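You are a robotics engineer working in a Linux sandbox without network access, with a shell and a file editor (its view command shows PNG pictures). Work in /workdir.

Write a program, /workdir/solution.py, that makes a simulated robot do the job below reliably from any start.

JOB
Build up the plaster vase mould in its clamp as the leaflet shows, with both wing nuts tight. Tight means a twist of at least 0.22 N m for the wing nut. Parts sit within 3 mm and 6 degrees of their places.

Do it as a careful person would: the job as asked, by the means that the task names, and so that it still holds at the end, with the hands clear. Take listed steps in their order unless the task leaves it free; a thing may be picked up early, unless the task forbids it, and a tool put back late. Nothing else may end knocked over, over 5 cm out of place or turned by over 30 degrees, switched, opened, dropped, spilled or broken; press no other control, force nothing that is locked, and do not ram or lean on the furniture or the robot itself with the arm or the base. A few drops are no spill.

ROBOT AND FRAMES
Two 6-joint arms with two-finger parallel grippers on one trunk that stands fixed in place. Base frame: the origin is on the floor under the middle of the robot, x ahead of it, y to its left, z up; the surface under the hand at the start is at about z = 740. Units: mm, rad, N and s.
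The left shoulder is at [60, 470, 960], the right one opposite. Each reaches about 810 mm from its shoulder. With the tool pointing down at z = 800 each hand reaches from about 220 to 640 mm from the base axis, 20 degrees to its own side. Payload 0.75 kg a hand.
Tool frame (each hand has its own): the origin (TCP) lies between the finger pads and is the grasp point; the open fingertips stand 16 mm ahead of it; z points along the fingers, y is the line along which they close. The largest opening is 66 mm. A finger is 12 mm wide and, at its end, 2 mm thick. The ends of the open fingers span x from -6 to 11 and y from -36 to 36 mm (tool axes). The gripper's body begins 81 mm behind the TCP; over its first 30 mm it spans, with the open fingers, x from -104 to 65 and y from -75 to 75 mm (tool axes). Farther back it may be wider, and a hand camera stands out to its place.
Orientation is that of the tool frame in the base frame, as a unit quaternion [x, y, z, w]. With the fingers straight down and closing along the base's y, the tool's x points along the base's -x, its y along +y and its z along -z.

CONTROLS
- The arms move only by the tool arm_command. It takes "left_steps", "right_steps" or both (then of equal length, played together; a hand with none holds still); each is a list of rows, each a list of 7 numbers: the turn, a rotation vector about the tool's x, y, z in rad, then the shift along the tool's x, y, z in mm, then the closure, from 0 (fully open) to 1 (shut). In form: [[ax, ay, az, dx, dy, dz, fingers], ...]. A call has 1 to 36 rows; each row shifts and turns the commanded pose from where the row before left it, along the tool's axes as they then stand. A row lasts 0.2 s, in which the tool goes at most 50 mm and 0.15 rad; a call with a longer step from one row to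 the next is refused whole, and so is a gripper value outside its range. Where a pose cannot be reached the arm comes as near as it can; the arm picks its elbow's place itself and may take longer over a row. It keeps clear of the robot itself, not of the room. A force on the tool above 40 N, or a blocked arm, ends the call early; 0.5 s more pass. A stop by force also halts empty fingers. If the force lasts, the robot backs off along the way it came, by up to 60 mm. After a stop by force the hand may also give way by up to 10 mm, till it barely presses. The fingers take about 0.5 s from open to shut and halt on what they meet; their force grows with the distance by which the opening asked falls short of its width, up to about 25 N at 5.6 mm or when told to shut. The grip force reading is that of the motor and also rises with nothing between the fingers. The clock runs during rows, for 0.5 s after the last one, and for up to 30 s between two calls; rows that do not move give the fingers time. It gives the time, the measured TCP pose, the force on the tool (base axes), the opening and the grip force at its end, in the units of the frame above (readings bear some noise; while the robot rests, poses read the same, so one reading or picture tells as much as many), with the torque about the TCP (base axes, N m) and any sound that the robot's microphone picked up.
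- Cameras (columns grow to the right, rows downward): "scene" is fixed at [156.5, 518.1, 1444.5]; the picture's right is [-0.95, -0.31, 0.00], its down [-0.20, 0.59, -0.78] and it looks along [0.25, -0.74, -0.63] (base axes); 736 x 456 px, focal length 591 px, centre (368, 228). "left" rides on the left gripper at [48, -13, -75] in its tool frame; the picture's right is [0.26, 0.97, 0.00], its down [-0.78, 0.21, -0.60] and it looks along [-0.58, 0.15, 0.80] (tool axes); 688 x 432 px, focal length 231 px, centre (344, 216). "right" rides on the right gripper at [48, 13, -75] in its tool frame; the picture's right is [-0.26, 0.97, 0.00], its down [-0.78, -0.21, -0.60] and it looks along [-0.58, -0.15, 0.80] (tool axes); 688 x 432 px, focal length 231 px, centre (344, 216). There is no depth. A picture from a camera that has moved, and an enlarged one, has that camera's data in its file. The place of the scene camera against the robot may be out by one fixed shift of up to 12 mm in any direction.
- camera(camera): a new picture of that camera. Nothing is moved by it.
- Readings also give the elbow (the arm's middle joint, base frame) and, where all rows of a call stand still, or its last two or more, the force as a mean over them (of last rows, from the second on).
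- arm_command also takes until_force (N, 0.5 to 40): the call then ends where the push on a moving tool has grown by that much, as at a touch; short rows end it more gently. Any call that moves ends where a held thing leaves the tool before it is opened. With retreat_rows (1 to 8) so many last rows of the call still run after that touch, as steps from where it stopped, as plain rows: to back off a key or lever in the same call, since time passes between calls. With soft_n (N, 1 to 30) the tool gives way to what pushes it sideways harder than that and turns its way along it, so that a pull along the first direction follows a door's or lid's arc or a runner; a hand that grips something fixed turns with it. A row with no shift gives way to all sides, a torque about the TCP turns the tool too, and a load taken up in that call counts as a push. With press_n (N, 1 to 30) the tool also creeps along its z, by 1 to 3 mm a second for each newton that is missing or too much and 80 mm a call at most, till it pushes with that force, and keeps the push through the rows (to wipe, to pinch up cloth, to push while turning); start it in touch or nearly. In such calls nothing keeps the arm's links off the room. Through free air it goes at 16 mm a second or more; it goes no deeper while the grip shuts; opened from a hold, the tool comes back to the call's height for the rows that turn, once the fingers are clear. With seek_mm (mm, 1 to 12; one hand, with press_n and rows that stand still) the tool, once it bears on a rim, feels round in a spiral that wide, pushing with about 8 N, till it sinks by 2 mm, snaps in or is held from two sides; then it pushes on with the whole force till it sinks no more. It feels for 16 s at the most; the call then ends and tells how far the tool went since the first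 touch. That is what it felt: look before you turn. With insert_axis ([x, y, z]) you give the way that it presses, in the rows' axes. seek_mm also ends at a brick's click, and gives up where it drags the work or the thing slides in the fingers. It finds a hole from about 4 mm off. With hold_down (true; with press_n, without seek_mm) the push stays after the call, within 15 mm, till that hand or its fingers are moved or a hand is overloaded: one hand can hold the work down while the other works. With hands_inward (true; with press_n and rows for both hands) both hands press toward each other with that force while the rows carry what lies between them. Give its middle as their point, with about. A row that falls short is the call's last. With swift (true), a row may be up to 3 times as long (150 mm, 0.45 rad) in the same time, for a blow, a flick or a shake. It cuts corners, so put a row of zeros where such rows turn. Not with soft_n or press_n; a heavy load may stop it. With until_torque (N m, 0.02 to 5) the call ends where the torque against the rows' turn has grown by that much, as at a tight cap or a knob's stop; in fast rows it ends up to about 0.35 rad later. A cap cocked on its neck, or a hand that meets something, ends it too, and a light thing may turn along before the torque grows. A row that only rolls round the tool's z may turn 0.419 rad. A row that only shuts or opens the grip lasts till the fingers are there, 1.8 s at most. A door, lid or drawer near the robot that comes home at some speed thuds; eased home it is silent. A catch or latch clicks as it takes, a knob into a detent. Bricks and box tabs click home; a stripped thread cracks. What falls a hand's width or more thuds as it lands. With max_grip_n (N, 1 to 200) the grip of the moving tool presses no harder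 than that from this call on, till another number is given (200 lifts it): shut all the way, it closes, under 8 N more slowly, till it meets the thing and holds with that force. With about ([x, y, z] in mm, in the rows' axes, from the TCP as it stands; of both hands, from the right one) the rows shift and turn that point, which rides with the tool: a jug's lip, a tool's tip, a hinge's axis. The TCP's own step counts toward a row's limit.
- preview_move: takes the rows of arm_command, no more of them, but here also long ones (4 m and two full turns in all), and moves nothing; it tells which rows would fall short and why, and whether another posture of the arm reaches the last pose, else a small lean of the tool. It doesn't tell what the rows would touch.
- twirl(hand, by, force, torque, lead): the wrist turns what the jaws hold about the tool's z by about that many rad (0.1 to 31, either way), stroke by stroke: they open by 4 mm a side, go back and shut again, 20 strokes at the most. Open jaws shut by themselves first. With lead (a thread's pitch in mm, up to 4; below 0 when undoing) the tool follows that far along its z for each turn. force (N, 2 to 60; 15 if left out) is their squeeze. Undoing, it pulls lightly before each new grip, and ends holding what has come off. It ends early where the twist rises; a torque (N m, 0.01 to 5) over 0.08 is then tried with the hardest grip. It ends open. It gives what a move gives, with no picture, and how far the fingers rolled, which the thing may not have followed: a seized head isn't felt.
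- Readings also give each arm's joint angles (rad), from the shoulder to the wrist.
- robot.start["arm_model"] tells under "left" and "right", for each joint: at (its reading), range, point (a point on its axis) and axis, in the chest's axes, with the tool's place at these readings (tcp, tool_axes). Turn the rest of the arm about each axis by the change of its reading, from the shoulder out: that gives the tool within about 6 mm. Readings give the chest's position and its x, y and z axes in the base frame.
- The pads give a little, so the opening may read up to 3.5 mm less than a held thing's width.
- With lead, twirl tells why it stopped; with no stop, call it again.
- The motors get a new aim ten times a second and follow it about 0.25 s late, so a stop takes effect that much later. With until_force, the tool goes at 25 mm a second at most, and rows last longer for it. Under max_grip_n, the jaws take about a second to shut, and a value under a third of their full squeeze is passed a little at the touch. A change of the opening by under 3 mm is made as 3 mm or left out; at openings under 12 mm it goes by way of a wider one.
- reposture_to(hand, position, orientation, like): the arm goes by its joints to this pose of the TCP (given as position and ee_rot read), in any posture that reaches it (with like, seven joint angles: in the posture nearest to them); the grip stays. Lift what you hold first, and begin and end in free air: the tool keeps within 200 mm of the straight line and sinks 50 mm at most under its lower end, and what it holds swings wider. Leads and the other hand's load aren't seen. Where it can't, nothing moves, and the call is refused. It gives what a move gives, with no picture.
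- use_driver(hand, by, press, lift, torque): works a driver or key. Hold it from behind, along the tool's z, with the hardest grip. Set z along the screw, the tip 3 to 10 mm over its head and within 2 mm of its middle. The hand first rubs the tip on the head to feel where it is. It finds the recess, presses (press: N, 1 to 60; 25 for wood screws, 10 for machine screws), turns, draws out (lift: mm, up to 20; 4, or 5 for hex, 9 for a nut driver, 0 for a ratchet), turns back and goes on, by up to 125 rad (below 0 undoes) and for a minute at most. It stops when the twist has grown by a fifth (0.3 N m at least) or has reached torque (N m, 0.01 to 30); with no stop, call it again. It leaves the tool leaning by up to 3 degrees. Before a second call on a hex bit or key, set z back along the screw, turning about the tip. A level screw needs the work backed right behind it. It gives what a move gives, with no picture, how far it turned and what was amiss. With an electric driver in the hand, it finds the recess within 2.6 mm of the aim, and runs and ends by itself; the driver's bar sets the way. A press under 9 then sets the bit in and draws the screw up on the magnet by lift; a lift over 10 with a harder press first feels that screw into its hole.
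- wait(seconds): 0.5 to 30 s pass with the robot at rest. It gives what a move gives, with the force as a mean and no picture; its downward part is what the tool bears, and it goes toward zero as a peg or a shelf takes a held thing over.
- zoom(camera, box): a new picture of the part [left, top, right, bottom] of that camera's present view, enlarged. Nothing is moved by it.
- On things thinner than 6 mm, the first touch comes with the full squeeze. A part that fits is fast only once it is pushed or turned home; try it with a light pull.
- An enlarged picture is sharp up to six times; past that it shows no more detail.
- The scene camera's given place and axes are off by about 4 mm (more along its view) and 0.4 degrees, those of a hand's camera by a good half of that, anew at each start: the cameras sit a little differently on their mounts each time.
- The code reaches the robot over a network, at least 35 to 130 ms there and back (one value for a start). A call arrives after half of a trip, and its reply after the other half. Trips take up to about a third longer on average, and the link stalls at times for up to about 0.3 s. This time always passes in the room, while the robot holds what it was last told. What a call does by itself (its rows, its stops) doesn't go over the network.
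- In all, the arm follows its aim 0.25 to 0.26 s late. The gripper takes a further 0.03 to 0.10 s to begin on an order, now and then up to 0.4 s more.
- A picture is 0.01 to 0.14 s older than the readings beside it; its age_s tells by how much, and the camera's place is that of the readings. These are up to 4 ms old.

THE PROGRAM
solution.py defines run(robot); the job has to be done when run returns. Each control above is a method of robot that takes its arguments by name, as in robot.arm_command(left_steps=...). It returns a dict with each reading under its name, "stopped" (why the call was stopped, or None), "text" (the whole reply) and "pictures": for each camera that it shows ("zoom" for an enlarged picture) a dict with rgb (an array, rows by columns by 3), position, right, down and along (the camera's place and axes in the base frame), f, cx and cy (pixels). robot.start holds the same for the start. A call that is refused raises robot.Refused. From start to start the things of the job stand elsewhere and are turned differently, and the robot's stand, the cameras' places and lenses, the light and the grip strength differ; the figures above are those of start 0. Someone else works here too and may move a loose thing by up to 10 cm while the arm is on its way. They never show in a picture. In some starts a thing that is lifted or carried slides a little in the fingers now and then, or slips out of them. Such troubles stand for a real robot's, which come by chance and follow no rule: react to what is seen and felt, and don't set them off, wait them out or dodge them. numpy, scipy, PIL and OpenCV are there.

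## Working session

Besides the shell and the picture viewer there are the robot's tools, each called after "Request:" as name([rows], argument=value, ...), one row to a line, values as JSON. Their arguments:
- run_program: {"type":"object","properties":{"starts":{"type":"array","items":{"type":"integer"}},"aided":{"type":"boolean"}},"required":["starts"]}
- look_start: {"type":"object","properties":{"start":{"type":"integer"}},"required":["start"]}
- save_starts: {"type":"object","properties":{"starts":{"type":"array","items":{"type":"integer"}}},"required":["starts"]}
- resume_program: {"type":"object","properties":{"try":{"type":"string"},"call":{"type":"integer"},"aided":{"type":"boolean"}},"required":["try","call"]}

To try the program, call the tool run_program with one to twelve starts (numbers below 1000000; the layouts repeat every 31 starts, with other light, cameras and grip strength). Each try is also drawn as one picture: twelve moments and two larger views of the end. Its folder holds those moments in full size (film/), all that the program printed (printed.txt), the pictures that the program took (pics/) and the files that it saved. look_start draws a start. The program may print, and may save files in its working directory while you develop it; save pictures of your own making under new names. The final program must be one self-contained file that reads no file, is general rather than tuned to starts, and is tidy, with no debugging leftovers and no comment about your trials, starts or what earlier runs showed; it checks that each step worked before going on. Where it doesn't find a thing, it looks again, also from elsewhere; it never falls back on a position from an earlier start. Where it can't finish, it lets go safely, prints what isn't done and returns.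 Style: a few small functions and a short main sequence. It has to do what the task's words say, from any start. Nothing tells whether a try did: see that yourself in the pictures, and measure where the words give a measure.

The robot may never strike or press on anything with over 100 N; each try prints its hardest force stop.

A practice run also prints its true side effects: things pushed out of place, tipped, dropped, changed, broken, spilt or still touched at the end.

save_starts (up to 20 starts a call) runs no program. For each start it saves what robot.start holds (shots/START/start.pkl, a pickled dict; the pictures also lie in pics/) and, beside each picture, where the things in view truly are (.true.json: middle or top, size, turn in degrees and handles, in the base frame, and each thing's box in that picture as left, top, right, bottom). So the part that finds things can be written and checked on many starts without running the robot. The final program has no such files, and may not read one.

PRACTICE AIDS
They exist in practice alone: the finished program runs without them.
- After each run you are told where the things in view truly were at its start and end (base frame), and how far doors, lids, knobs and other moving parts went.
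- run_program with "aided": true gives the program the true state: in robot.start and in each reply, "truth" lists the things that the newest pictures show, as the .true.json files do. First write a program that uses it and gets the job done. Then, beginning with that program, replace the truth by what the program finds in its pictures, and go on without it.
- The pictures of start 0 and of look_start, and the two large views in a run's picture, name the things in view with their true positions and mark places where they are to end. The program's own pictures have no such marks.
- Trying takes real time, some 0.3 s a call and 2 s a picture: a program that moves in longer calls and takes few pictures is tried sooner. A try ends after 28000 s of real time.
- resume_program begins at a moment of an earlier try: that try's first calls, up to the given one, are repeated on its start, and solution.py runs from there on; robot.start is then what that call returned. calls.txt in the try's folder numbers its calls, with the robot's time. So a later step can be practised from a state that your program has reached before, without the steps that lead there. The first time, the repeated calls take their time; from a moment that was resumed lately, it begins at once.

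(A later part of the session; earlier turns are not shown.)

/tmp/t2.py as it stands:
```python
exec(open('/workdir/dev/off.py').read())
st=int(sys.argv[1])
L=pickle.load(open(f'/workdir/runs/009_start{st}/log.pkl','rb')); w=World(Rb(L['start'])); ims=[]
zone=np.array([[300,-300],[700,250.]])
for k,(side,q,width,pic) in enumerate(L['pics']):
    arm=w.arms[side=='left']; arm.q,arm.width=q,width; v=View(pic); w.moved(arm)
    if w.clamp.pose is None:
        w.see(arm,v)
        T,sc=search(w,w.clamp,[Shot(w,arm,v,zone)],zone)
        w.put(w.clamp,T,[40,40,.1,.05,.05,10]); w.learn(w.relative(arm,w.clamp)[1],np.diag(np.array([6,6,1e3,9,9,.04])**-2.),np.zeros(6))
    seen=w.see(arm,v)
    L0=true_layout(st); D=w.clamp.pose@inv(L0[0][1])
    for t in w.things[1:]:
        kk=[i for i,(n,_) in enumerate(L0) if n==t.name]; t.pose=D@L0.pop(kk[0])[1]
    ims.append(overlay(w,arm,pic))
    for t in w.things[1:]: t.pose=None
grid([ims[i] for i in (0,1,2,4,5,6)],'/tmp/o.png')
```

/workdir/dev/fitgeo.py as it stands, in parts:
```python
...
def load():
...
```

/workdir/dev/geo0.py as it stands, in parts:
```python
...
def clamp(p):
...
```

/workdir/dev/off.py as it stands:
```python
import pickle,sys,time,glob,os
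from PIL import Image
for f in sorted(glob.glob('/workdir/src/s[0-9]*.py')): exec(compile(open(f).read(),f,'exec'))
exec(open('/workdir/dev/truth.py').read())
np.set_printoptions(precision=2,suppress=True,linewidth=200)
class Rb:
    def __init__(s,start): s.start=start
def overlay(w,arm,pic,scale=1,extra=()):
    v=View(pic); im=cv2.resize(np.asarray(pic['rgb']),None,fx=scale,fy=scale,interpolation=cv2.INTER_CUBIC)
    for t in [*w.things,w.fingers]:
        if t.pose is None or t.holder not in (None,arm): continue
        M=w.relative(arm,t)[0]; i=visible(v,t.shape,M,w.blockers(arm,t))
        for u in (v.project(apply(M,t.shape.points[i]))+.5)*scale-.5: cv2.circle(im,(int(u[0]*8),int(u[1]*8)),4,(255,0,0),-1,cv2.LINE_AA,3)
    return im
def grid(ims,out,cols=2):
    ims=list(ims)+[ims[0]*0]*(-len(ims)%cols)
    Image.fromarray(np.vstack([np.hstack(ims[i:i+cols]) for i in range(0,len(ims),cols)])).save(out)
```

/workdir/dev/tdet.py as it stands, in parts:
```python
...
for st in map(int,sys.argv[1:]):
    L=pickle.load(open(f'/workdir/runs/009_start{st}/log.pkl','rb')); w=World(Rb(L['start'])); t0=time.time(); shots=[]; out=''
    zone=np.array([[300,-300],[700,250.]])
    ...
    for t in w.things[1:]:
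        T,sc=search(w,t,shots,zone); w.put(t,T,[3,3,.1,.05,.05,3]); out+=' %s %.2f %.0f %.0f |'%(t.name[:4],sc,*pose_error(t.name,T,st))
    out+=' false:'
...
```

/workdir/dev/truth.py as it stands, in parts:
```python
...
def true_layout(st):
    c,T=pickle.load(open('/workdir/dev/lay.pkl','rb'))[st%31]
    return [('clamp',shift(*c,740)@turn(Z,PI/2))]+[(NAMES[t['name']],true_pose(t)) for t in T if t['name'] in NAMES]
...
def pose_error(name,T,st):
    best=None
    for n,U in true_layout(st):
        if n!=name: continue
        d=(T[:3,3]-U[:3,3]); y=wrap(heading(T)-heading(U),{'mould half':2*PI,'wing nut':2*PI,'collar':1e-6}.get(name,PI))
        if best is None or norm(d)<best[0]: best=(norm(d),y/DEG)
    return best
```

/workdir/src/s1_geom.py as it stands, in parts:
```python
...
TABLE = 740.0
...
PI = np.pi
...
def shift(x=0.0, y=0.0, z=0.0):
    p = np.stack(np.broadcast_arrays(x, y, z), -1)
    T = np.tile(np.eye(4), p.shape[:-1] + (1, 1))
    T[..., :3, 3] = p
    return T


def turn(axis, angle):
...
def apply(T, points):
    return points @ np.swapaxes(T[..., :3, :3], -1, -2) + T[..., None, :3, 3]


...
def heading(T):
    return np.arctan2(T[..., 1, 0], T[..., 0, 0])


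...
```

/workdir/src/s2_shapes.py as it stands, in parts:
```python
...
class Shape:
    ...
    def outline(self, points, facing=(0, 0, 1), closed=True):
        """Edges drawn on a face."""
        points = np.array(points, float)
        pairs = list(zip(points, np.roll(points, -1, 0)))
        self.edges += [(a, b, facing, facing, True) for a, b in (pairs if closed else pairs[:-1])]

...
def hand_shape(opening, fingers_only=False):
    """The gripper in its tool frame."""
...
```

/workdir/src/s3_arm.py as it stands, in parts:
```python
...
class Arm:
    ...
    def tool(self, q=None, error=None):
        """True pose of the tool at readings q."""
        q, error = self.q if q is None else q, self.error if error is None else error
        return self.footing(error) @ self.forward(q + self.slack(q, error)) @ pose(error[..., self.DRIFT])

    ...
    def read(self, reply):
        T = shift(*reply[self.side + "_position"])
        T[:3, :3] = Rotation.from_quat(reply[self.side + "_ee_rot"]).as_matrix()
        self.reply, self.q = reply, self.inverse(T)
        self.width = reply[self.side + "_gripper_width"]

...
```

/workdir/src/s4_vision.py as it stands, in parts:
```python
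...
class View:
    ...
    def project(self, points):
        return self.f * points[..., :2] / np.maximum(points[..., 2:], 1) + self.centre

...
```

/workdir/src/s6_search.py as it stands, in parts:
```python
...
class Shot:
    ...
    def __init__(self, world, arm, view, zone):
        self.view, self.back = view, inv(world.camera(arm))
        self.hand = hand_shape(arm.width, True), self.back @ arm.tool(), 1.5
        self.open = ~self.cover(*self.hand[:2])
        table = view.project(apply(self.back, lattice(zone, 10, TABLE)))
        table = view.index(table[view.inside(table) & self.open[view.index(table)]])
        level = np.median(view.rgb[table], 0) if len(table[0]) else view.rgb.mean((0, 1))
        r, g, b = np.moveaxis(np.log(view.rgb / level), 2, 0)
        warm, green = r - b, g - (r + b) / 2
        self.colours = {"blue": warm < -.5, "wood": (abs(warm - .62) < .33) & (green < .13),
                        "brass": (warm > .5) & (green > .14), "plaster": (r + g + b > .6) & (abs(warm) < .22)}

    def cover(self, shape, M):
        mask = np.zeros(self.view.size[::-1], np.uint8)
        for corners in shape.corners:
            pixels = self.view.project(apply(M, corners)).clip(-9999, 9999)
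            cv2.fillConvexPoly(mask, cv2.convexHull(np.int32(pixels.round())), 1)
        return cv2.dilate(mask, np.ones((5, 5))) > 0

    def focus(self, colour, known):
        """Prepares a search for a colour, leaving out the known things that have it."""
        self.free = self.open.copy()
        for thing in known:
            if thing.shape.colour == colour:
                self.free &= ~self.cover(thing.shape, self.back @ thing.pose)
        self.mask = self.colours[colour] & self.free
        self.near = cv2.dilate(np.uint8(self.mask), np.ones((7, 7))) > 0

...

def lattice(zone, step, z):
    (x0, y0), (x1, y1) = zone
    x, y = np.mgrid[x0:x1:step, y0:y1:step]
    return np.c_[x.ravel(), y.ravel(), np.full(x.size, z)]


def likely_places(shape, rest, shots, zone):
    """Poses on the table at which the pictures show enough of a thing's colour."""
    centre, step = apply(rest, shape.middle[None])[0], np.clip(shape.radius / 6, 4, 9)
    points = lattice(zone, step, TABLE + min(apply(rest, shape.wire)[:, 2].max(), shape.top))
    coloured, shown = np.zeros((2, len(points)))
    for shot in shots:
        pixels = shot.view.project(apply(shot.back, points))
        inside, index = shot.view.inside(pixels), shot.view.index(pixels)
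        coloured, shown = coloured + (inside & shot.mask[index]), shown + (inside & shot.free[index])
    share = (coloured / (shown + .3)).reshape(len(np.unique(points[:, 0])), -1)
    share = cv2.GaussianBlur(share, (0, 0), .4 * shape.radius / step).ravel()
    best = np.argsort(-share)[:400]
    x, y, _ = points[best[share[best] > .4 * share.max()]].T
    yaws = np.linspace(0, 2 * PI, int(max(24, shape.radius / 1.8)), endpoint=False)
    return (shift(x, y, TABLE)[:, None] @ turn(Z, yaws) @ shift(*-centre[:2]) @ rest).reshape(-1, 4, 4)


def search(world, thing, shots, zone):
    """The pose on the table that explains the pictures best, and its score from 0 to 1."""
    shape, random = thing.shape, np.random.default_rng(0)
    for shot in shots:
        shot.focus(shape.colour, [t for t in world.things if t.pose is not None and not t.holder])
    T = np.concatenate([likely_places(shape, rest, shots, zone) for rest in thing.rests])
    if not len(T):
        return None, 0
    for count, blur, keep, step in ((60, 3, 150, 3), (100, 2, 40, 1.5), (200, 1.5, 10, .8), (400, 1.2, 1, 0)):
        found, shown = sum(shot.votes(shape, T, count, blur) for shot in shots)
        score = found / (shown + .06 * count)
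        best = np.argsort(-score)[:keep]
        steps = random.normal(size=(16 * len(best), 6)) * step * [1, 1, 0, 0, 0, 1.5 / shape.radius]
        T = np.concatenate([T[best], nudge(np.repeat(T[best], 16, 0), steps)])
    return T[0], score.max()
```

View /tmp/o.png

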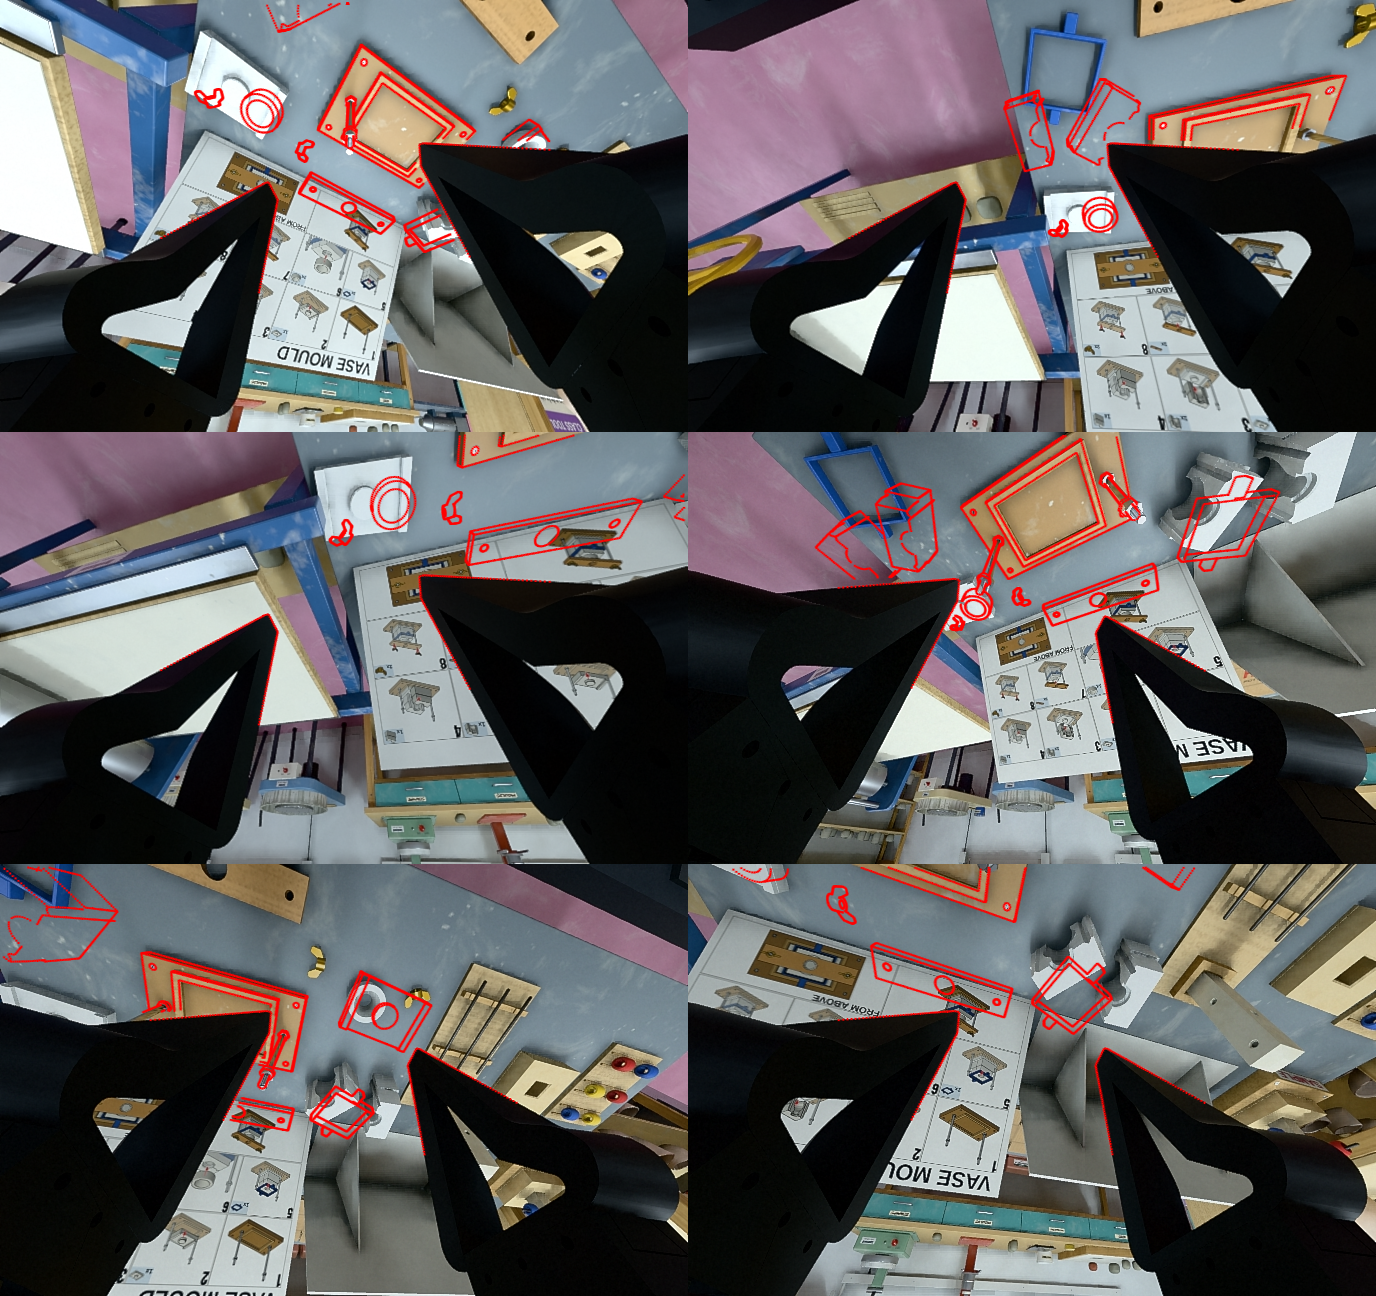

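```bash
cd /workdir; sed -i 's|        w.put(w.clamp,T,\[40|        T=T@turn(Z,PI*(np.sin(heading(T))<0)); w.put(w.clamp,T,[40|' /tmp/t2.py
export OMP_NUM_THREADS=1 OPENBLAS_NUM_THREADS=1; python3 /tmp/t2.py 9
```

```text
(no output)
```

View /tmp/o.png

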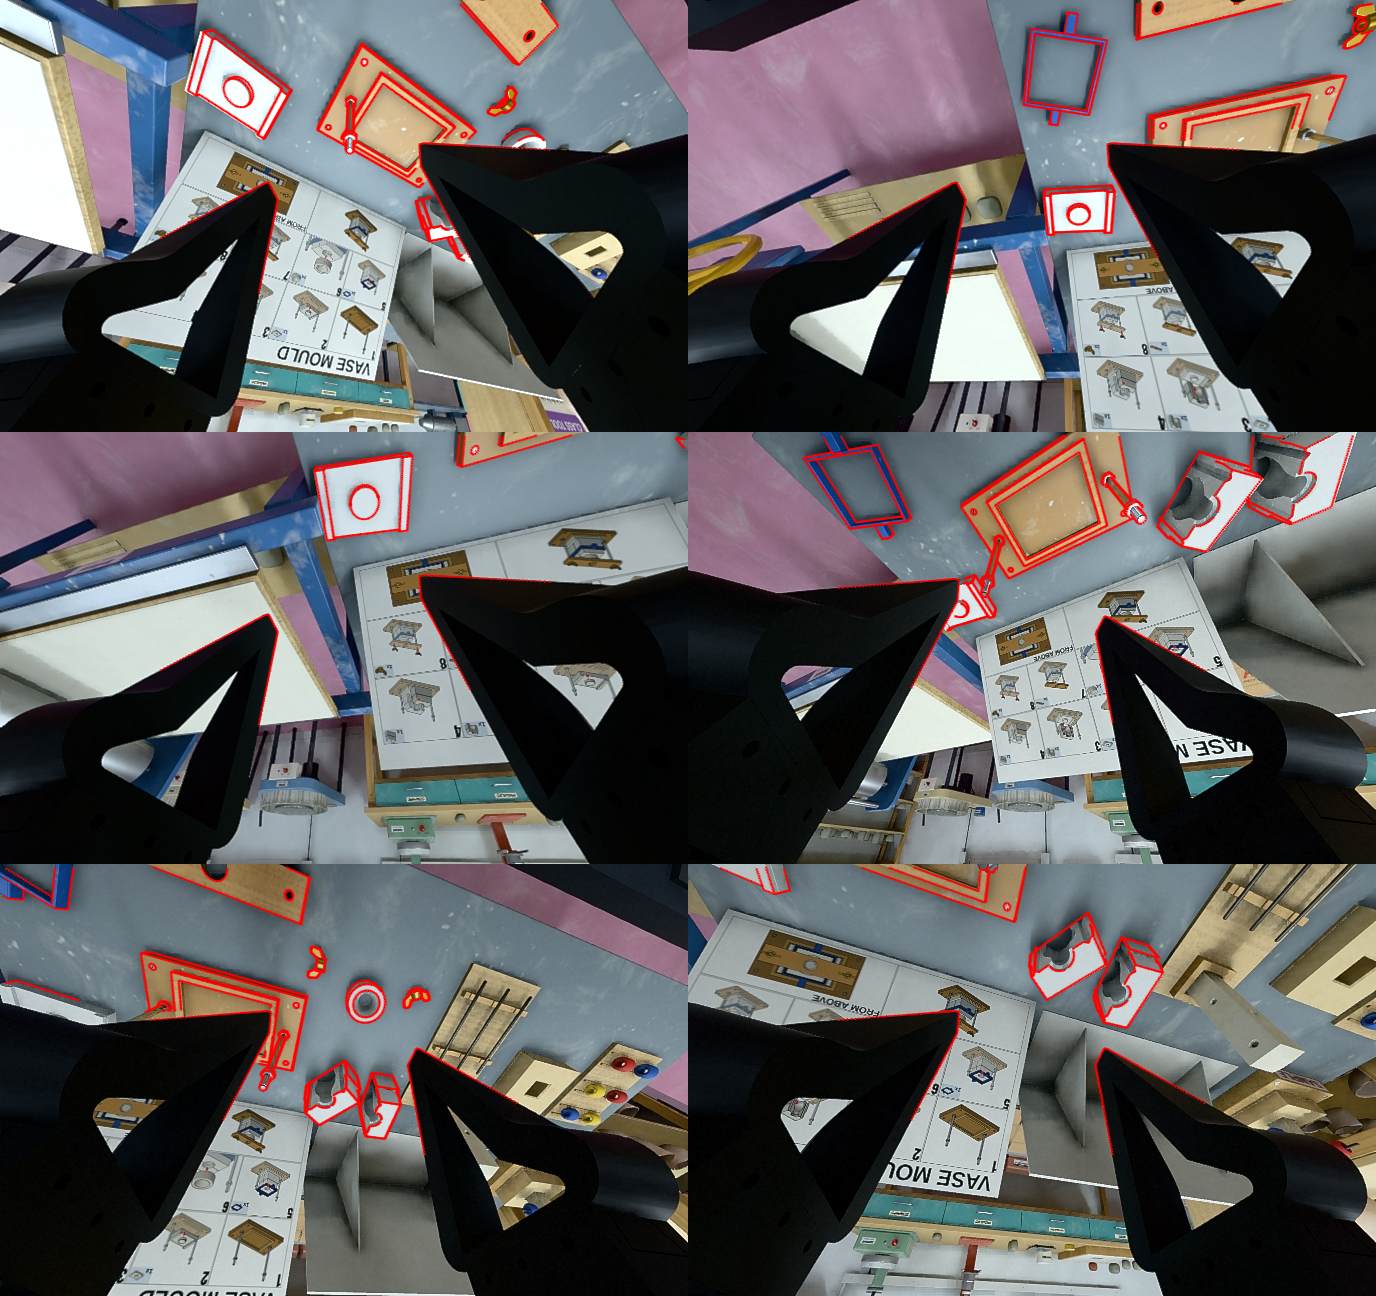

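```bash
cd /workdir; python3 - <<'E'
s=open('src/s6_search.py').read()
s=s.replace("""        self.hand = hand_shape(arm.width, True), self.back @ arm.tool(), 1.5
        self.open = ~self.cover(*self.hand[:2])
""","""        self.anchor = None if world.clamp.pose is None else self.back @ world.clamp.pose
        self.open = ~self.cover(hand_shape(arm.width, True), self.back @ arm.tool())
""")
s=s.replace("""    def focus(self, colour, known):
        \"\"\"Prepares a search for a colour, leaving out the known things that have it.\"\"\"
        self.free = self.open.copy()
        for thing in known:
            if thing.shape.colour == colour:
""","""    def focus(self, world, colour):
        \"\"\"Prepares a search for a colour, leaving out the known things that have it.\"\"\"
        if self.anchor is not None:
            self.back = self.anchor @ inv(world.clamp.pose)
        self.free = self.open.copy()
        for thing in world.things:
            if thing.shape.colour == colour and thing.pose is not None and not thing.holder:
""")
s=s.replace("shot.focus(shape.colour, [t for t in world.things if t.pose is not None and not t.holder])","shot.focus(world, shape.colour)")
open('src/s6_search.py','w').write(s)
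s=open('dev/tdet.py').read()
s=s.replace("            w.put(w.clamp,T,[40","            T=T@turn(Z,PI*(np.sin(heading(T))<0)); w.put(w.clamp,T,[40")
s=s.replace("*pose_error(t.name,T,st))","*pose_error(t.name,true_layout(st)[0][1]@inv(w.clamp.pose)@T,st))")
open('dev/tdet.py','w').write(s)
E
export OMP_NUM_THREADS=1 OPENBLAS_NUM_THREADS=1
(python3 dev/tdet.py 17 1 3 5 6 7 > /tmp/o1 2>&1 &) ; python3 dev/tdet.py 9 10 11 12 14 19 | sed 's/clamp.*err//'; sleep 10; cat /tmp/o1| sed 's/clamp.*err//'
```

```text
9  4.8 -0.6 t7| bar 0.75 1 -0 | band 0.20 257 18 | foot 0.53 1 -0 | moul 0.44 2 -1 | moul 0.40 1 -0 | coll 0.18 495 -0 | wing 0.56 1 1 | wing 0.57 1 2 | false: 0.26 0.43 0.15 0.22 0.16 0.28 52
10  5.1 -0.0 t5| bar 0.79 1 -0 | band 0.20 230 -14 | foot 0.53 1 1 | moul 0.47 2 -1 | moul 0.46 1 -0 | coll 0.63 0 -0 | wing 0.58 1 1 | wing 0.51 1 0 | false: 0.24 0.61 0.19 0.29 0.19 0.31 49
11  6.8 0.6 t5| bar 0.66 1 0 | band 0.32 18 1 | foot 0.55 0 -0 | moul 0.48 0 -0 | moul 0.41 0 -0 | coll 0.42 3 0 | wing 0.51 1 0 | wing 0.50 0 0 | false: 0.23 0.19 0.24 0.27 0.16 0.31 48
12  4.4 -0.0 t5| bar 0.80 1 -0 | band 0.18 171 -17 | foot 0.58 1 1 | moul 0.41 1 0 | moul 0.40 1 -1 | coll 0.61 1 0 | wing 0.53 2 6 | wing 0.49 1 1 | false: 0.23 0.41 0.10 0.24 0.19 0.27 40
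14  2.8 -0.2 t6| bar 0.73 0 -0 | band 0.45 1 4 | foot 0.60 1 0 | moul 0.38 1 -2 | moul 0.35 4 -0 | coll 0.63 0 -0 | wing 0.48 2 -2 | wing 0.44 1 3 | false: 0.23 0.18 0.13 0.20 0.18 0.28 45
19  3.8 -0.1 t5| bar 0.81 1 0 | band 0.17 309 84 | foot 0.53 1 0 | moul 0.39 2 -1 | moul 0.39 1 -0 | coll 0.52 1 0 | wing 0.50 0 1 | wing 0.48 2 1 | false: 0.31 0.55 0.20 0.26 0.19 0.28 47
17  3.0 0.1 t9| bar 0.76 1 -0 | band 0.16 278 13 | foot 0.53 1 -0 | moul 0.42 0 0 | moul 0.35 0 -0 | coll 0.55 0 -0 | wing 0.55 1 -4 | wing 0.47 1 1 | false: 0.20 0.19 0.14 0.28 0.20 0.22 42
1  1.6 -0.2 t6| bar 0.79 1 -0 | band 0.24 18 -1 | foot 0.52 1 0 | moul 0.43 0 1 | moul 0.40 1 -0 | coll 0.63 1 0 | wing 0.45 1 1 | wing 0.43 1 -1 | false: 0.26 0.18 0.20 0.26 0.17 0.29 52
3  2.9 -0.3 t6| bar 0.81 1 -1 | band 0.17 274 69 | foot 0.50 0 -0 | moul 0.47 1 -0 | moul 0.41 1 0 | coll 0.18 479 -0 | wing 0.54 0 1 | wing 0.46 1 -3 | false: 0.26 0.60 0.28 0.32 0.53 0.29 49
5  4.1 -0.2 t6| bar 0.75 1 0 | band 0.19 280 -73 | foot 0.59 1 0 | moul 0.41 0 -1 | moul 0.39 1 -1 | coll 0.59 1 -0 | wing 0.49 1 3 | wing 0.49 0 -0 | false: 0.21 0.39 0.14 0.18 0.18 0.27 39
6  3.0 0.1 t5| bar 0.68 1 -0 | band 0.22 206 -35 | foot 0.58 1 -0 | moul 0.45 1 0 | moul 0.39 0 0 | coll 0.60 3 0 | wing 0.55 1 1 | wing 0.45 1 -3 | false: 0.23 0.30 0.12 0.25 0.21 0.28 42
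7  4.3 -0.4 t6| bar 0.77 1 -0 | band 0.17 219 -13 | foot 0.48 0 -1 | moul 0.41 1 -1 | moul 0.41 2 -0 | coll 0.61 1 0 | wing 0.48 0 1 | wing 0.44 1 -1 | false: 0.21 0.50 0.14 0.18 0.14 0.21 43
```

```bash
cd /workdir; python3 - <<'E'
s=open('src/s6_search.py').read()
a=s.index("def likely_places"); b=s.index("def search(")
s=s[:a]+'''def likely_places(shape, rest, shots, zone):
    """Poses on the table at which the pictures show a patch of a thing's colour and outline."""
    centre, step = apply(rest, shape.middle[None])[0], np.clip(shape.radius / 10, 3, 7)
    points = lattice(zone, step, TABLE + min(apply(rest, shape.wire)[:, 2].max(), shape.top))
    coloured, shown = np.zeros((2, len(points)))
    for shot in shots:
        pixels = shot.view.project(apply(shot.back, points))
        inside, index = shot.view.inside(pixels), shot.view.index(pixels)
        coloured, shown = coloured + (inside & shot.mask[index]), shown + (inside & shot.free[index])
    share = (coloured / (shown + .3)).reshape(len(np.unique(points[:, 0])), -1)
    yaws = np.linspace(0, 2 * PI, int(max(24, shape.radius / 1.8)), endpoint=False)
    turned, n = turn(Z, yaws) @ shift(*-centre[:2]) @ rest, int(1.3 * shape.radius / step)
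    stamps = [silhouette([apply(T, c)[:, 1::-1] / step + n for c in shape.corners], (2 * n + 1,) * 2) for T in turned]
    match = np.array([cv2.filter2D(share, -1, s - s.mean(), borderType=cv2.BORDER_CONSTANT) for s in stamps])
    yaw, place = np.divmod(np.argsort(-match, None)[:6000], len(points))
    return shift(*points[place, :2].T, TABLE) @ turned[yaw]


'''+s[b:]
s=s.replace('''        mask = np.zeros(self.view.size[::-1], np.uint8)
        for corners in shape.corners:
            pixels = self.view.project(apply(M, corners)).clip(-9999, 9999)
            cv2.fillConvexPoly(mask, cv2.convexHull(np.int32(pixels.round())), 1)
''','''        mask = silhouette([self.view.project(apply(M, corners)) for corners in shape.corners], self.view.size[::-1])
''')
s=s.replace('''def lattice(''','''def silhouette(solids, size):
    mask = np.zeros(size, np.uint8)
    for pixels in solids:
        cv2.fillConvexPoly(mask, cv2.convexHull(np.int32(pixels.clip(-9999, 9999).round())), 1)
    return mask


def lattice(''')
s=s.replace('''    if not len(T):
        return None, 0
''','')
open('src/s6_search.py','w').write(s)
E
export OMP_NUM_THREADS=1 OPENBLAS_NUM_THREADS=1
(python3 dev/tdet.py 17 1 3 5 6 7 > /tmp/o1 2>&1 &) ; python3 dev/tdet.py 9 10 11 12 14 19 | sed 's/clamp.*err//'; sleep 10; cat /tmp/o1| sed 's/clamp.*err//'
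```

```text
9  6.3 -0.7 t5| bar 0.70 1 -0 | band 0.60 1 -0 | foot 0.53 1 -1 | moul 0.45 1 -1 | moul 0.40 1 -0 | coll 0.59 1 0 | wing 0.57 1 1 | wing 0.56 1 2 | false: 0.27 0.19 0.17 0.24 0.19 0.29 40
10  5.0 -0.0 t4| bar 0.80 1 -1 | band 0.62 0 0 | foot 0.54 1 1 | moul 0.46 2 -1 | moul 0.48 1 -1 | coll 0.64 0 -0 | wing 0.57 1 3 | wing 0.52 1 -1 | false: 0.33 0.20 0.20 0.30 0.20 0.31 45
11  6.9 0.5 t4| bar 0.67 0 -0 | band 0.61 1 1 | foot 0.55 0 -0 | moul 0.48 0 -0 | moul 0.42 1 -1 | coll 0.62 0 -0 | wing 0.51 0 1 | wing 0.50 0 0 | false: 0.25 0.19 0.28 0.27 0.16 0.29 40
12  5.0 -0.1 t4| bar 0.80 0 -0 | band 0.63 1 -0 | foot 0.59 1 0 | moul 0.41 1 -1 | moul 0.40 1 -0 | coll 0.61 1 -0 | wing 0.53 1 -2 | wing 0.50 1 3 | false: 0.23 0.18 0.13 0.22 0.18 0.25 39
14  5.0 -0.5 t4| bar 0.77 1 -0 | band 0.62 2 -0 | foot 0.61 1 -0 | moul 0.42 0 -1 | moul 0.39 3 -1 | coll 0.65 1 -0 | wing 0.50 2 -2 | wing 0.46 2 1 | false: 0.23 0.17 0.14 0.19 0.16 0.28 38
19  0.6 0.0 t3| bar 0.82 1 0 | band 0.59 0 -0 | foot 0.54 1 0 | moul 0.39 1 -0 | moul 0.39 1 -1 | coll 0.53 1 0 | wing 0.51 0 -0 | wing 0.48 2 0 | false: 0.31 0.17 0.22 0.26 0.19 0.27 31
17  3.5 0.1 t4| bar 0.76 1 0 | band 0.58 1 0 | foot 0.54 2 -0 | moul 0.41 0 -0 | moul 0.35 2 -1 | coll 0.56 0 0 | wing 0.55 1 -4 | wing 0.49 1 2 | false: 0.20 0.16 0.17 0.23 0.20 0.22 32
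1  1.8 -0.2 t5| bar 0.78 0 -0 | band 0.57 1 -0 | foot 0.51 1 -0 | moul 0.43 1 0 | moul 0.40 1 -0 | coll 0.64 1 0 | wing 0.45 2 3 | wing 0.43 0 -3 | false: 0.27 0.17 0.21 0.26 0.18 0.30 46
3  1.6 -0.3 t4| bar 0.81 1 -0 | band 0.55 1 0 | foot 0.50 1 -0 | moul 0.47 0 0 | moul 0.41 1 -0 | coll 0.64 1 -0 | wing 0.55 1 2 | wing 0.46 0 -2 | false: 0.26 0.17 0.27 0.30 0.18 0.28 40
5  9.7 0.2 t3| bar 0.71 1 0 | band 0.51 1 -1 | foot 0.59 1 1 | moul 0.38 1 0 | moul 0.37 1 -1 | coll 0.60 1 0 | wing 0.50 1 0 | wing 0.48 1 4 | false: 0.21 0.19 0.15 0.21 0.17 0.23 40
6  3.3 0.1 t4| bar 0.67 1 0 | band 0.51 1 0 | foot 0.58 1 0 | moul 0.45 1 0 | moul 0.39 1 -0 | coll 0.58 3 -0 | wing 0.55 1 1 | wing 0.46 1 -2 | false: 0.23 0.20 0.16 0.24 0.21 0.26 37
7  5.7 -0.6 t3| bar 0.76 0 -0 | band 0.56 0 -1 | foot 0.48 0 0 | moul 0.42 2 -0 | moul 0.41 2 -2 | coll 0.61 0 0 | wing 0.48 0 1 | wing 0.44 1 0 | false: 0.23 0.17 0.18 0.20 0.13 0.22 32
```

```bash
cd /workdir; cat dev/e6.py | head -70; ls runs/009_start1 runs/009_start1/pics | head -40; head -c 1500 runs/009_start1/calls.txt
```

```text
import pickle
np.set_printoptions(precision=2,suppress=True,linewidth=200)
def lookpose(A,P,dist,az,lean):
    R=turn(Z,az)@turn(Y,PI-lean)
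    c=A.lens[:3,3]; d=np.array([-.2,-.05*np.sign(c[1]),.98])
    return shift(*P)@R@shift(*(-c-dist*d))
def glide(A,q,**k):
    n=int(max(np.abs(q-A.aim).max()/.1,norm(A.forward(q)[:3,3]-A.forward(A.aim)[:3,3])/35))+2
    s=(1-np.cos(np.linspace(0,PI,n+1)[1:]))/2
    return A.send(list(A.aim+s[:,None]*(q-A.aim))+[q],**k)
def run(robot):
    R,L=Arm(robot,'right'),Arm(robot,'left')
    log={'start':robot.start,'pics':[],'fr':[]}
    park={A:A.joints(shift(230,400*sg,1080)@turn(Y,PI))[0] for A,sg in((R,-1),(L,1))}
    glide(L,park[L])
    for A,sg in((R,-1),(L,1)):
        for P,dist,az,lean in (((460,-30,740),400,-45*sg,10),((330,190*sg-30,740),370,0,-5),((560,190*sg-30,740),380,0,10),((450,200*sg-30,740),370,-60*sg,5)):
            T=lookpose(A,P,dist,az*DEG,lean*DEG); q,ok=A.joints(T); print(A.side,T[:3,3],q,ok)
            if not ok: continue
            glide(A,q); r=robot.camera(camera=A.side)
            log['pics'].append((A.side,A.q,A.width,r['pictures'][A.side]))
            print('  lag',(A.aim-A.q)*1e3,'lens',vector(inv(A.lens)@inv(A.forward(A.q))@camera_pose(r['pictures'][A.side]))*[1,1,1,1e3,1e3,1e3])
        if sg<0:
            for P,lean in (((380,-120,960),0),((490,-60,980),15)):
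                q0,ok=A.joints(shift(*P)@turn(Z,.7)@turn(Y,PI-lean*DEG)); glide(A,q0); print('friction',q0,ok)
                for d in (-.05,0,.05,0,-.05,-.04,-.03,-.02,-.015,-.01,-.005,0,.005,.01,.015,.02,.025,.03,.04,.03,.02,.015,.01,.005,0,-.005,-.01,-.015,-.02,-.025,-.03):
                    q=q0+d*np.array([1,1,-1,1,1,1]); A.send(list(np.linspace(A.aim,q,4)[1:]))
                    log['fr'].append((A.aim.copy(),A.q.copy(),A.reply[A.side+'_force'],A.reply[A.side+'_ft_torque']))
        glide(A,park[A])
    pickle.dump(log,open('log.pkl','wb'))
runs/009_start1:
calls.txt
film
film.png
log.pkl
pics
printed.txt
solution.py

runs/009_start1/pics:
000_left.json
000_left.png
000_right.json
000_right.png
000_scene.json
000_scene.png
004_right.json
004_right.png
006_right.json
006_right.png
009_right.json
009_right.png
011_right.json
011_right.png
093_left.json
093_left.png
095_left.json
095_left.png
097_left.json
097_left.png
100_left.json
100_left.png
1 3.6 s arm_command
2 6.4 s arm_command
3 6.5 s camera
4 9.4 s arm_command
5 9.5 s camera
6 11.5 s arm_command
7 11.6 s camera
8 15.1 s arm_command
9 15.2 s camera
10 17.8 s arm_command
11 19.1 s arm_command
12 20.3 s arm_command
13 21.5 s arm_command
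14 22.7 s arm_command
15 23.9 s arm_command
16 25.2 s arm_command
17 26.4 s arm_command
18 27.6 s arm_command
19 28.8 s arm_command
20 30.0 s arm_command
21 31.3 s arm_command
22 32.5 s arm_command
23 33.7 s arm_command
24 34.9 s arm_command
25 36.1 s arm_command
26 37.3 s arm_command
27 38.5 s arm_command
28 39.7 s arm_command
29 41.0 s arm_command
30 42.2 s arm_command
31 43.4 s arm_command
32 44.6 s arm_command
33 45.8 s arm_command
34 47.0 s arm_command
35 48.2 s arm_command
36 49.5 s arm_command
37 50.7 s arm_command
38 51.9 s arm_command
39 53.1 s arm_command
40 54.3 s arm_command
41 55.5 s arm_command
42 57.7 s arm_command
43 59.0 s arm_command
44 60.3 s arm_command
45 61.8 s arm_command
46 63.0 s arm_command
47 64.2 s arm_command
48 65.4 s arm_command
49 66.6 s arm_command
50 67.8 s arm_command
51 69.2 s arm_command
52 70.4 s arm_command
53 71.6 s arm_command
54 72.8 s arm_command
55 74.0 s arm_command
56 75.2 s arm_command
57 76.4 s arm_command
58 77.7 s arm_command
59 78.9 s arm_command
60 80.1 s arm_command
61 81.3 s arm_command
62 82.5 s arm_command
63 83.7 s arm_command
64 84.9 s arm_command
65 86.3 s arm_command
66 87.5 s arm_command
67 88.7 s arm_command
68 89.9 s arm_command
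69 91.2 s arm_command
70 92.3 s arm_co
```

```bash
cd /workdir; python3 - <<'E'
import pickle
L=pickle.load(open('runs/009_start1/log.pkl','rb')); s=L['start']; print(list(s.keys())); print(s['arm_model']['right']['range'])
c,T=pickle.load(open('dev/lay.pkl','rb'))[1]
for t in T: print({k:v for k,v in t.items() if k in('name','centre','size','yaw')})
for k,(c,T) in pickle.load(open('dev/lay.pkl','rb')).items(): print(k,c,end=';')
E
```

```text
['stopped', 'text', 'clock', 'left_position', 'left_ee_rot', 'left_force', 'left_ft_torque', 'left_gripper_width', 'left_finger_force', 'left_joint angles', 'left_elbow', 'right_position', 'right_ee_rot', 'right_force', 'right_ft_torque', 'right_gripper_width', 'right_finger_force', 'right_joint angles', 'right_elbow', 'chest position', 'chest axes', 'truth', 'pictures', 'arm_model']
[[-3.05433, 3.05433], [-1.81514, 1.22173], [0.0, 0.0], [0.03491, 3.10669], [-3.05433, 3.05433], [-1.8326, 2.19911], [-3.05433, 3.05433]]
{'name': 'plaster foot piece', 'centre': [546.0, -284.0, 754.0], 'size': [112.0, 80.0, 29.0], 'yaw': 92.0}
{'name': 'plaster mould half', 'centre': [568.0, 117.0, 780.0], 'size': [88.0, 44.0, 80.0], 'yaw': 34.0}
{'name': 'plaster mould half', 'centre': [447.0, 111.0, 780.0], 'size': [88.0, 44.0, 80.0], 'yaw': 126.0}
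{'name': 'mould band', 'centre': [353.0, -256.0, 748.0], 'size': [91.0, 122.0, 16.0], 'yaw': -116.0}
{'name': 'plaster pouring collar', 'centre': [328.0, 111.0, 754.0], 'size': [54.0, 54.0, 29.0], 'yaw': -86.0}
{'name': 'clamp bar', 'centre': [330.0, -45.0, 747.0], 'size': [200.0, 46.0, 14.0], 'yaw': -84.0}
{'name': 'wing nut', 'centre': [577.0, -83.0, 748.0], 'size': [39.0, 17.0, 21.0], 'yaw': -152.0}
{'name': 'wing nut', 'centre': [328.0, 177.0, 748.0], 'size': [39.0, 17.0, 21.0], 'yaw': -124.0}
{'name': 'firing rod', 'centre': [405.0, 260.0, 763.0], 'size': [140.0, 5.0, 5.0], 'yaw': 0.0}
{'name': 'firing rod', 'centre': [405.0, 300.0, 763.0], 'size': [140.0, 5.0, 5.0], 'yaw': 0.0}
{'name': 'drilled post', 'centre': [545.0, 300.0, 838.0], 'size': [30.0, 30.0, 178.0], 'yaw': -90.0}
{'name': 'firing rod', 'centre': [405.0, 340.0, 763.0], 'size': [140.0, 5.0, 5.0], 'yaw': 0.0}
{'name': 'rod rest', 'centre': [450.0, 300.0, 753.0], 'size': [120.0, 260.0, 27.0], 'yaw': -90.0}
0 [ 440. -130.];1 [490. -80.];2 [440. -30.];3 [490. -80.];4 [440. -30.];5 [440. -30.];6 [490. -80.];7 [490.  70.];8 [490. -80.];9 [440.  20.];10 [490.  20.];11 [440. -30.];12 [490. -80.];13 [440. -30.];14 [440. -80.];15 [490.  20.];16 [440.  70.];17 [ 540. -130.];18 [ 440. -130.];19 [490.  20.];
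```

```bash
cd /workdir; python3 - <<'E'
import pickle,numpy as np
import matplotlib; matplotlib.use('Agg'); import matplotlib.pyplot as P
f,a=P.subplots(3,6,figsize=(18,8))
for r,st in enumerate((1,5,9)):
    L=pickle.load(open(f'runs/009_start{st}/log.pkl','rb'))['fr']; A=np.array([l[0] for l in L]); Q=np.array([l[1] for l in L])
    for j in range(6):
        for h in (slice(0,32),slice(32,64)):
            a[r,j].plot((A[h,j]-A[h,j][1])*1e3,(A[h,j]-Q[h,j])*1e3,'.-')
        a[r,j].grid()
P.tight_layout(); P.savefig('/tmp/o.png',dpi=70)
E
```

```text
Traceback (most recent call last):
  File "<stdin>", line 2, in <module>
ModuleNotFoundError: No module named 'matplotlib'
```

View /tmp/o.png

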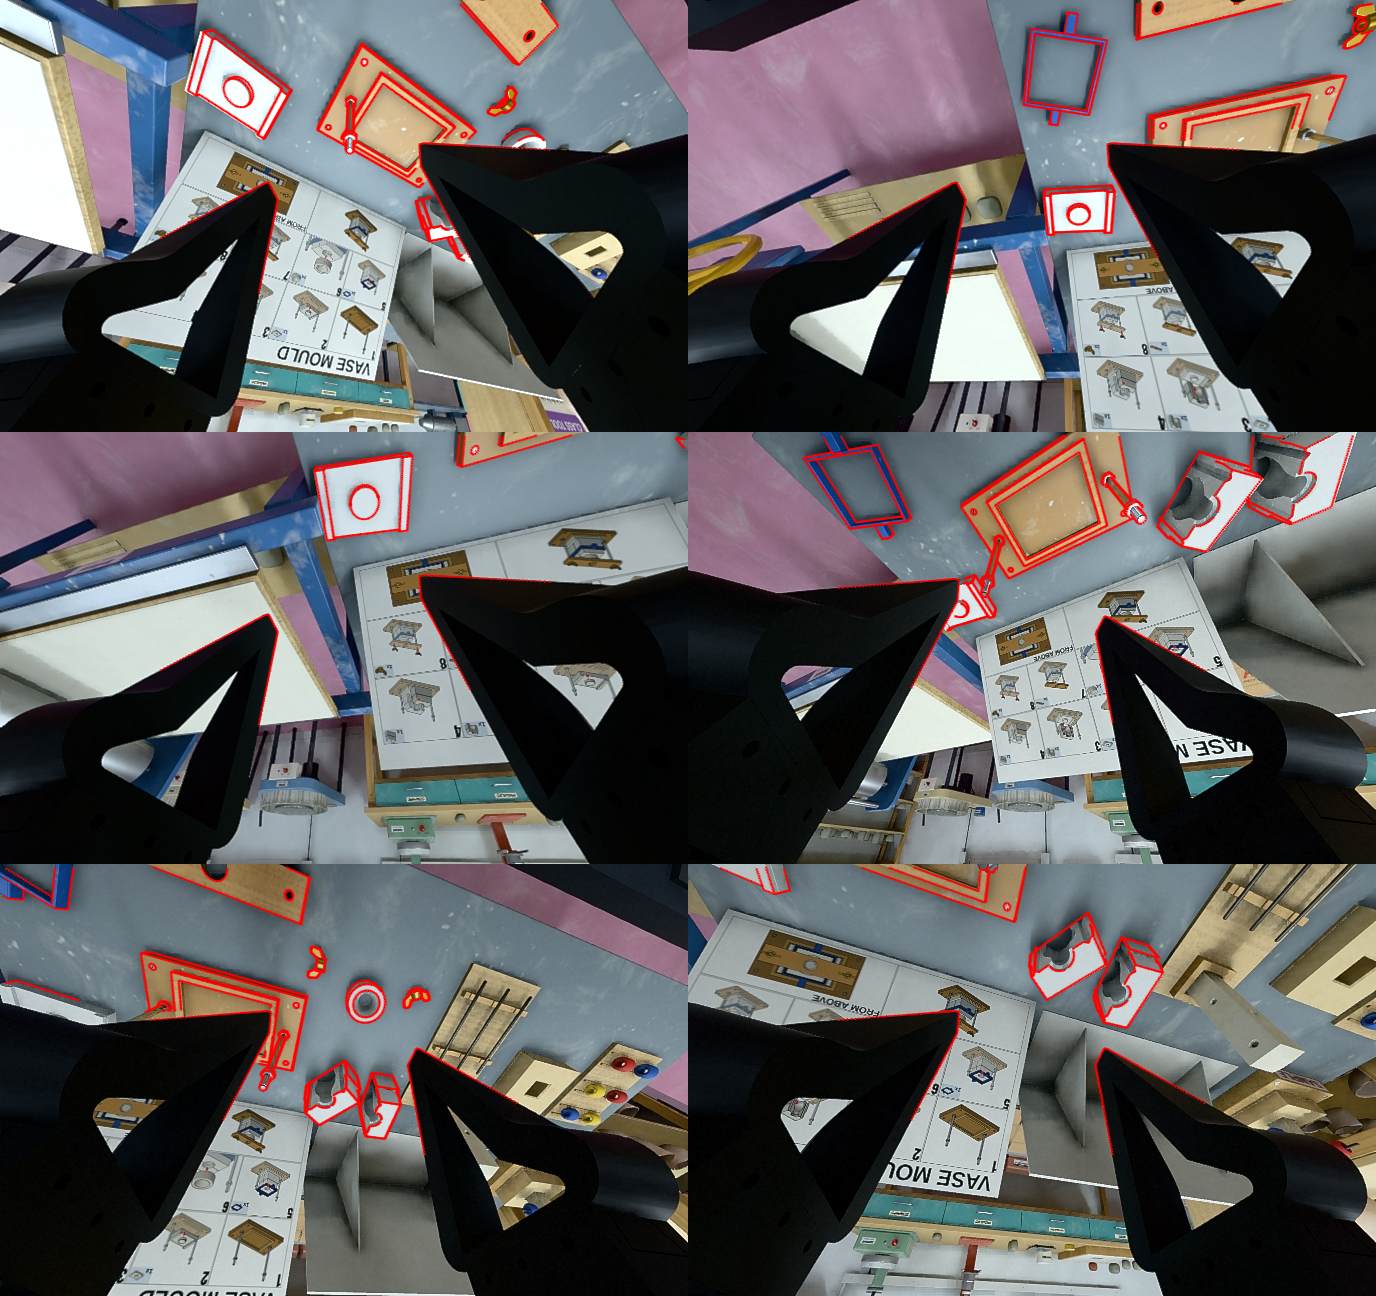

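```bash
cd /workdir; python3 - <<'E'
import pickle,numpy as np
for r,st in enumerate((1,9)):
    L=pickle.load(open(f'runs/009_start{st}/log.pkl','rb'))['fr']; A=np.array([l[0] for l in L]); Q=np.array([l[1] for l in L])
    h=slice(32,64)
    print('aim',' '.join('%3d'%round(v) for v in (A[h,0]-A[h,0][1])*1e3))
    for j in range(6): print(j,' ',' '.join('%3d'%round(v) for v in (A[h,j]-Q[h,j])*1e3))
E
```

```text
aim -50   0 -50 -100 -90 -80 -70 -65 -60 -55 -50 -45 -40 -35 -30 -25 -20 -10 -20 -30 -35 -40 -45 -50 -55 -60 -65 -70 -75 -80
0     0  -1  -6  -5   3   2   0   0   2   2   1   0   2   0   2   2   4   2  -4  -4  -3  -4  -2  -3  -4  -3  -4  -6  -5  -6
1     8   8 -44 -34 -24 -12  -4   2   4  10  10   4   7   9   9   5   4   7  -6 -16 -19 -23 -28 -35 -40 -31 -34 -39 -32 -33
2    -4  -3  21   3  -9  -7  -9   1   5  -5  -7   3  -3  -7  -9  -1   2  -2  13  24   2   6  12  10  13   0   6  13  -1   1
3     2   2  -3  -5   0   4   6   5  -3   1   4   8   5   6   1   6   0   3  -2  -4  -8  -5  -5  -7  -5  -8   1  -2  -5   0
4     1   0 -19  -3   5   4   6  -3  -5   0   3  -4   3   6   2  -4  -3   3  -7 -17  -2  -8 -13  -6 -11  -2  -7 -13  -2  -3
5    -5  -2  -1  -6   2  -2  -3  -4   3   3   1  -3  -4   2   2   1  -1   0  -3  -4   1  -5  -1  -2  -1   2  -1  -6  -5  -6
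aim -50   0 -50 -100 -90 -80 -70 -65 -60 -55 -50 -45 -40 -35 -30 -25 -20 -10 -20 -30 -35 -40 -45 -50 -55 -60 -65 -70 -75 -80
0     6   3  -1  -1   4   5   5   2   1   4   4   5   4   4   1   3   3   4  -2  -3  -3  -3  -3  -3  -2  -2  -3  -2  -3   0
1     1   1 -33 -29 -17  -7   3   2   5  10   6  12   8   9   9  10   8  14   5  -5 -10 -13 -21 -24 -30 -31 -38 -34 -33 -35
2    14  17   9   0 -12 -14  -8  13  10   4  10   0   2   3  -3  -2  -2  -6   1  10   9   9  15  19  20  -1  14   7   3   9
3    -2   0  -5 -10  -4  -2  -5  -4   1   1   2  -2  -1   0   3   4   3   0  -6  -7  -9  -7  -6  -5 -10  -7 -12 -12  -6 -11
4    -7 -12 -12  -6   3   6   2 -13  -8  -4 -10   1  -4  -3   0   1  -2   3  -4  -9  -8  -9 -12 -16 -14   0 -15  -9  -7  -9
5     9   4  -6   1   7   5   3   1   0   0   0   1   0   0  -3  -1  -2   3  -3  -5  -4  -1  -4  -3  -3  -1  -2   1   0   3
```

```bash
cd /workdir; grep -h lens runs/009_start{1,9,3}/printed.txt | cut -c1-130
```

```text
  lag [-2.72  7.28 -2.94  0.86 -5.66 -5.39] lens [ 0.29  0.04 -0.15  0.46  0.39  2.09]
  lag [ -1.74 -18.05  -4.51   0.39  10.48   9.21] lens [ 0.    0.25 -0.46  1.75  1.27  0.11]
  lag [-3.22  4.39  3.14 -5.49 -9.02 -0.18] lens [-0.13 -0.01 -0.05 -0.02  0.39  0.38]
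  lag [ -0.99 -24.15   4.16  -3.64   0.19   2.73] lens [ 0.18 -0.13 -0.08 -1.17  2.59  2.36]
  lag [ -7.26  12.42 -13.05   2.82   3.2    2.45] lens [-0.2   0.71  0.1   3.02  0.62 -1.85]
  lag [ -2.39 -29.55  11.4    1.25  -5.27  -6.82] lens [-0.02  0.36 -0.27  3.12 -0.06  0.58]
  lag [ -4.06  12.73 -16.77   5.91   3.33   2.63] lens [-0.01  0.55 -0.09  2.75  0.62  0.54]
  lag [ -0.79 -28.44   7.52   6.22  -2.14   4.43] lens [ 0.19  0.64  0.25  1.52 -2.37 -1.8 ]
  lag [ -0.59 -25.17   2.99  -1.73  -5.06   0.22] lens [-0.17 -0.63  0.31 -1.03  0.24  0.85]
  lag [ -3.08 -17.76   7.68  -4.26  -0.56   1.44] lens [ 0.4  -0.19  0.68  0.36  0.31  0.51]
  lag [  1.91  14.51  -8.54 -12.19  -5.41   3.02] lens [ 0.27 -0.15  0.24  1.82  1.59  0.15]
  lag [ -0.34 -19.99   4.56  -5.61  -0.25  -5.42] lens [-0.13 -0.34  0.28  1.27  0.27 -0.03]
  lag [-1.38  2.06  1.76 -4.73 -5.39  2.17] lens [ 0.71 -0.1   0.29 -0.44  1.58 -0.36]
  lag [  2.36 -26.62   6.93  -5.21  -5.11  -0.05] lens [-0.1   0.31 -0.03 -0.92  1.51  0.39]
  lag [ 2.27  0.4   4.04  2.14 -8.18  5.7 ] lens [ 0.21 -0.27  0.09 -0.95  0.79  1.49]
  lag [  3.64 -27.49   4.71  -1.77  -2.79   6.89] lens [ 1.11 -0.34 -0.07 -1.24  0.49  1.51]
  lag [ -1.78  13.79 -10.51  -0.17  -1.91  -4.52] lens [ 0.1   0.21 -0.2  -1.25  0.35 -1.89]
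  lag [  2.13 -18.38   6.72  -0.94  -1.89   4.47] lens [-0.27  0.21 -0.2   0.35  0.62 -0.27]
  lag [  2.11   2.35  10.07 -11.67 -14.82   1.85] lens [-0.38  0.29 -0.19  0.85 -0.67  0.85]
  lag [ -0.63 -21.89   1.33  -5.47   0.89  -5.57] lens [ 0.12 -0.05 -0.46 -0.34 -0.78 -0.84]
  lag [ -2.28  21.78 -25.84  -5.74   4.28   3.21] lens [ 0.51  0.12  0.37  1.83 -0.37  1.19]
  lag [  5.21 -22.16   4.19  -8.3   -4.21  -5.12] lens [ 0.7  -0.23  0.13  0.86 -0.91 -0.97]
  lag [  1.61  13.43 -11.55   2.48  -5.35   1.32] lens [ 0.17 -0.21  0.46  1.41  0.07  0.98]
  lag [ -1.18 -24.59   2.31   1.89   2.86   4.33] lens [ 0.66  0.22  0.25  3.97 -0.82  1.75]
```

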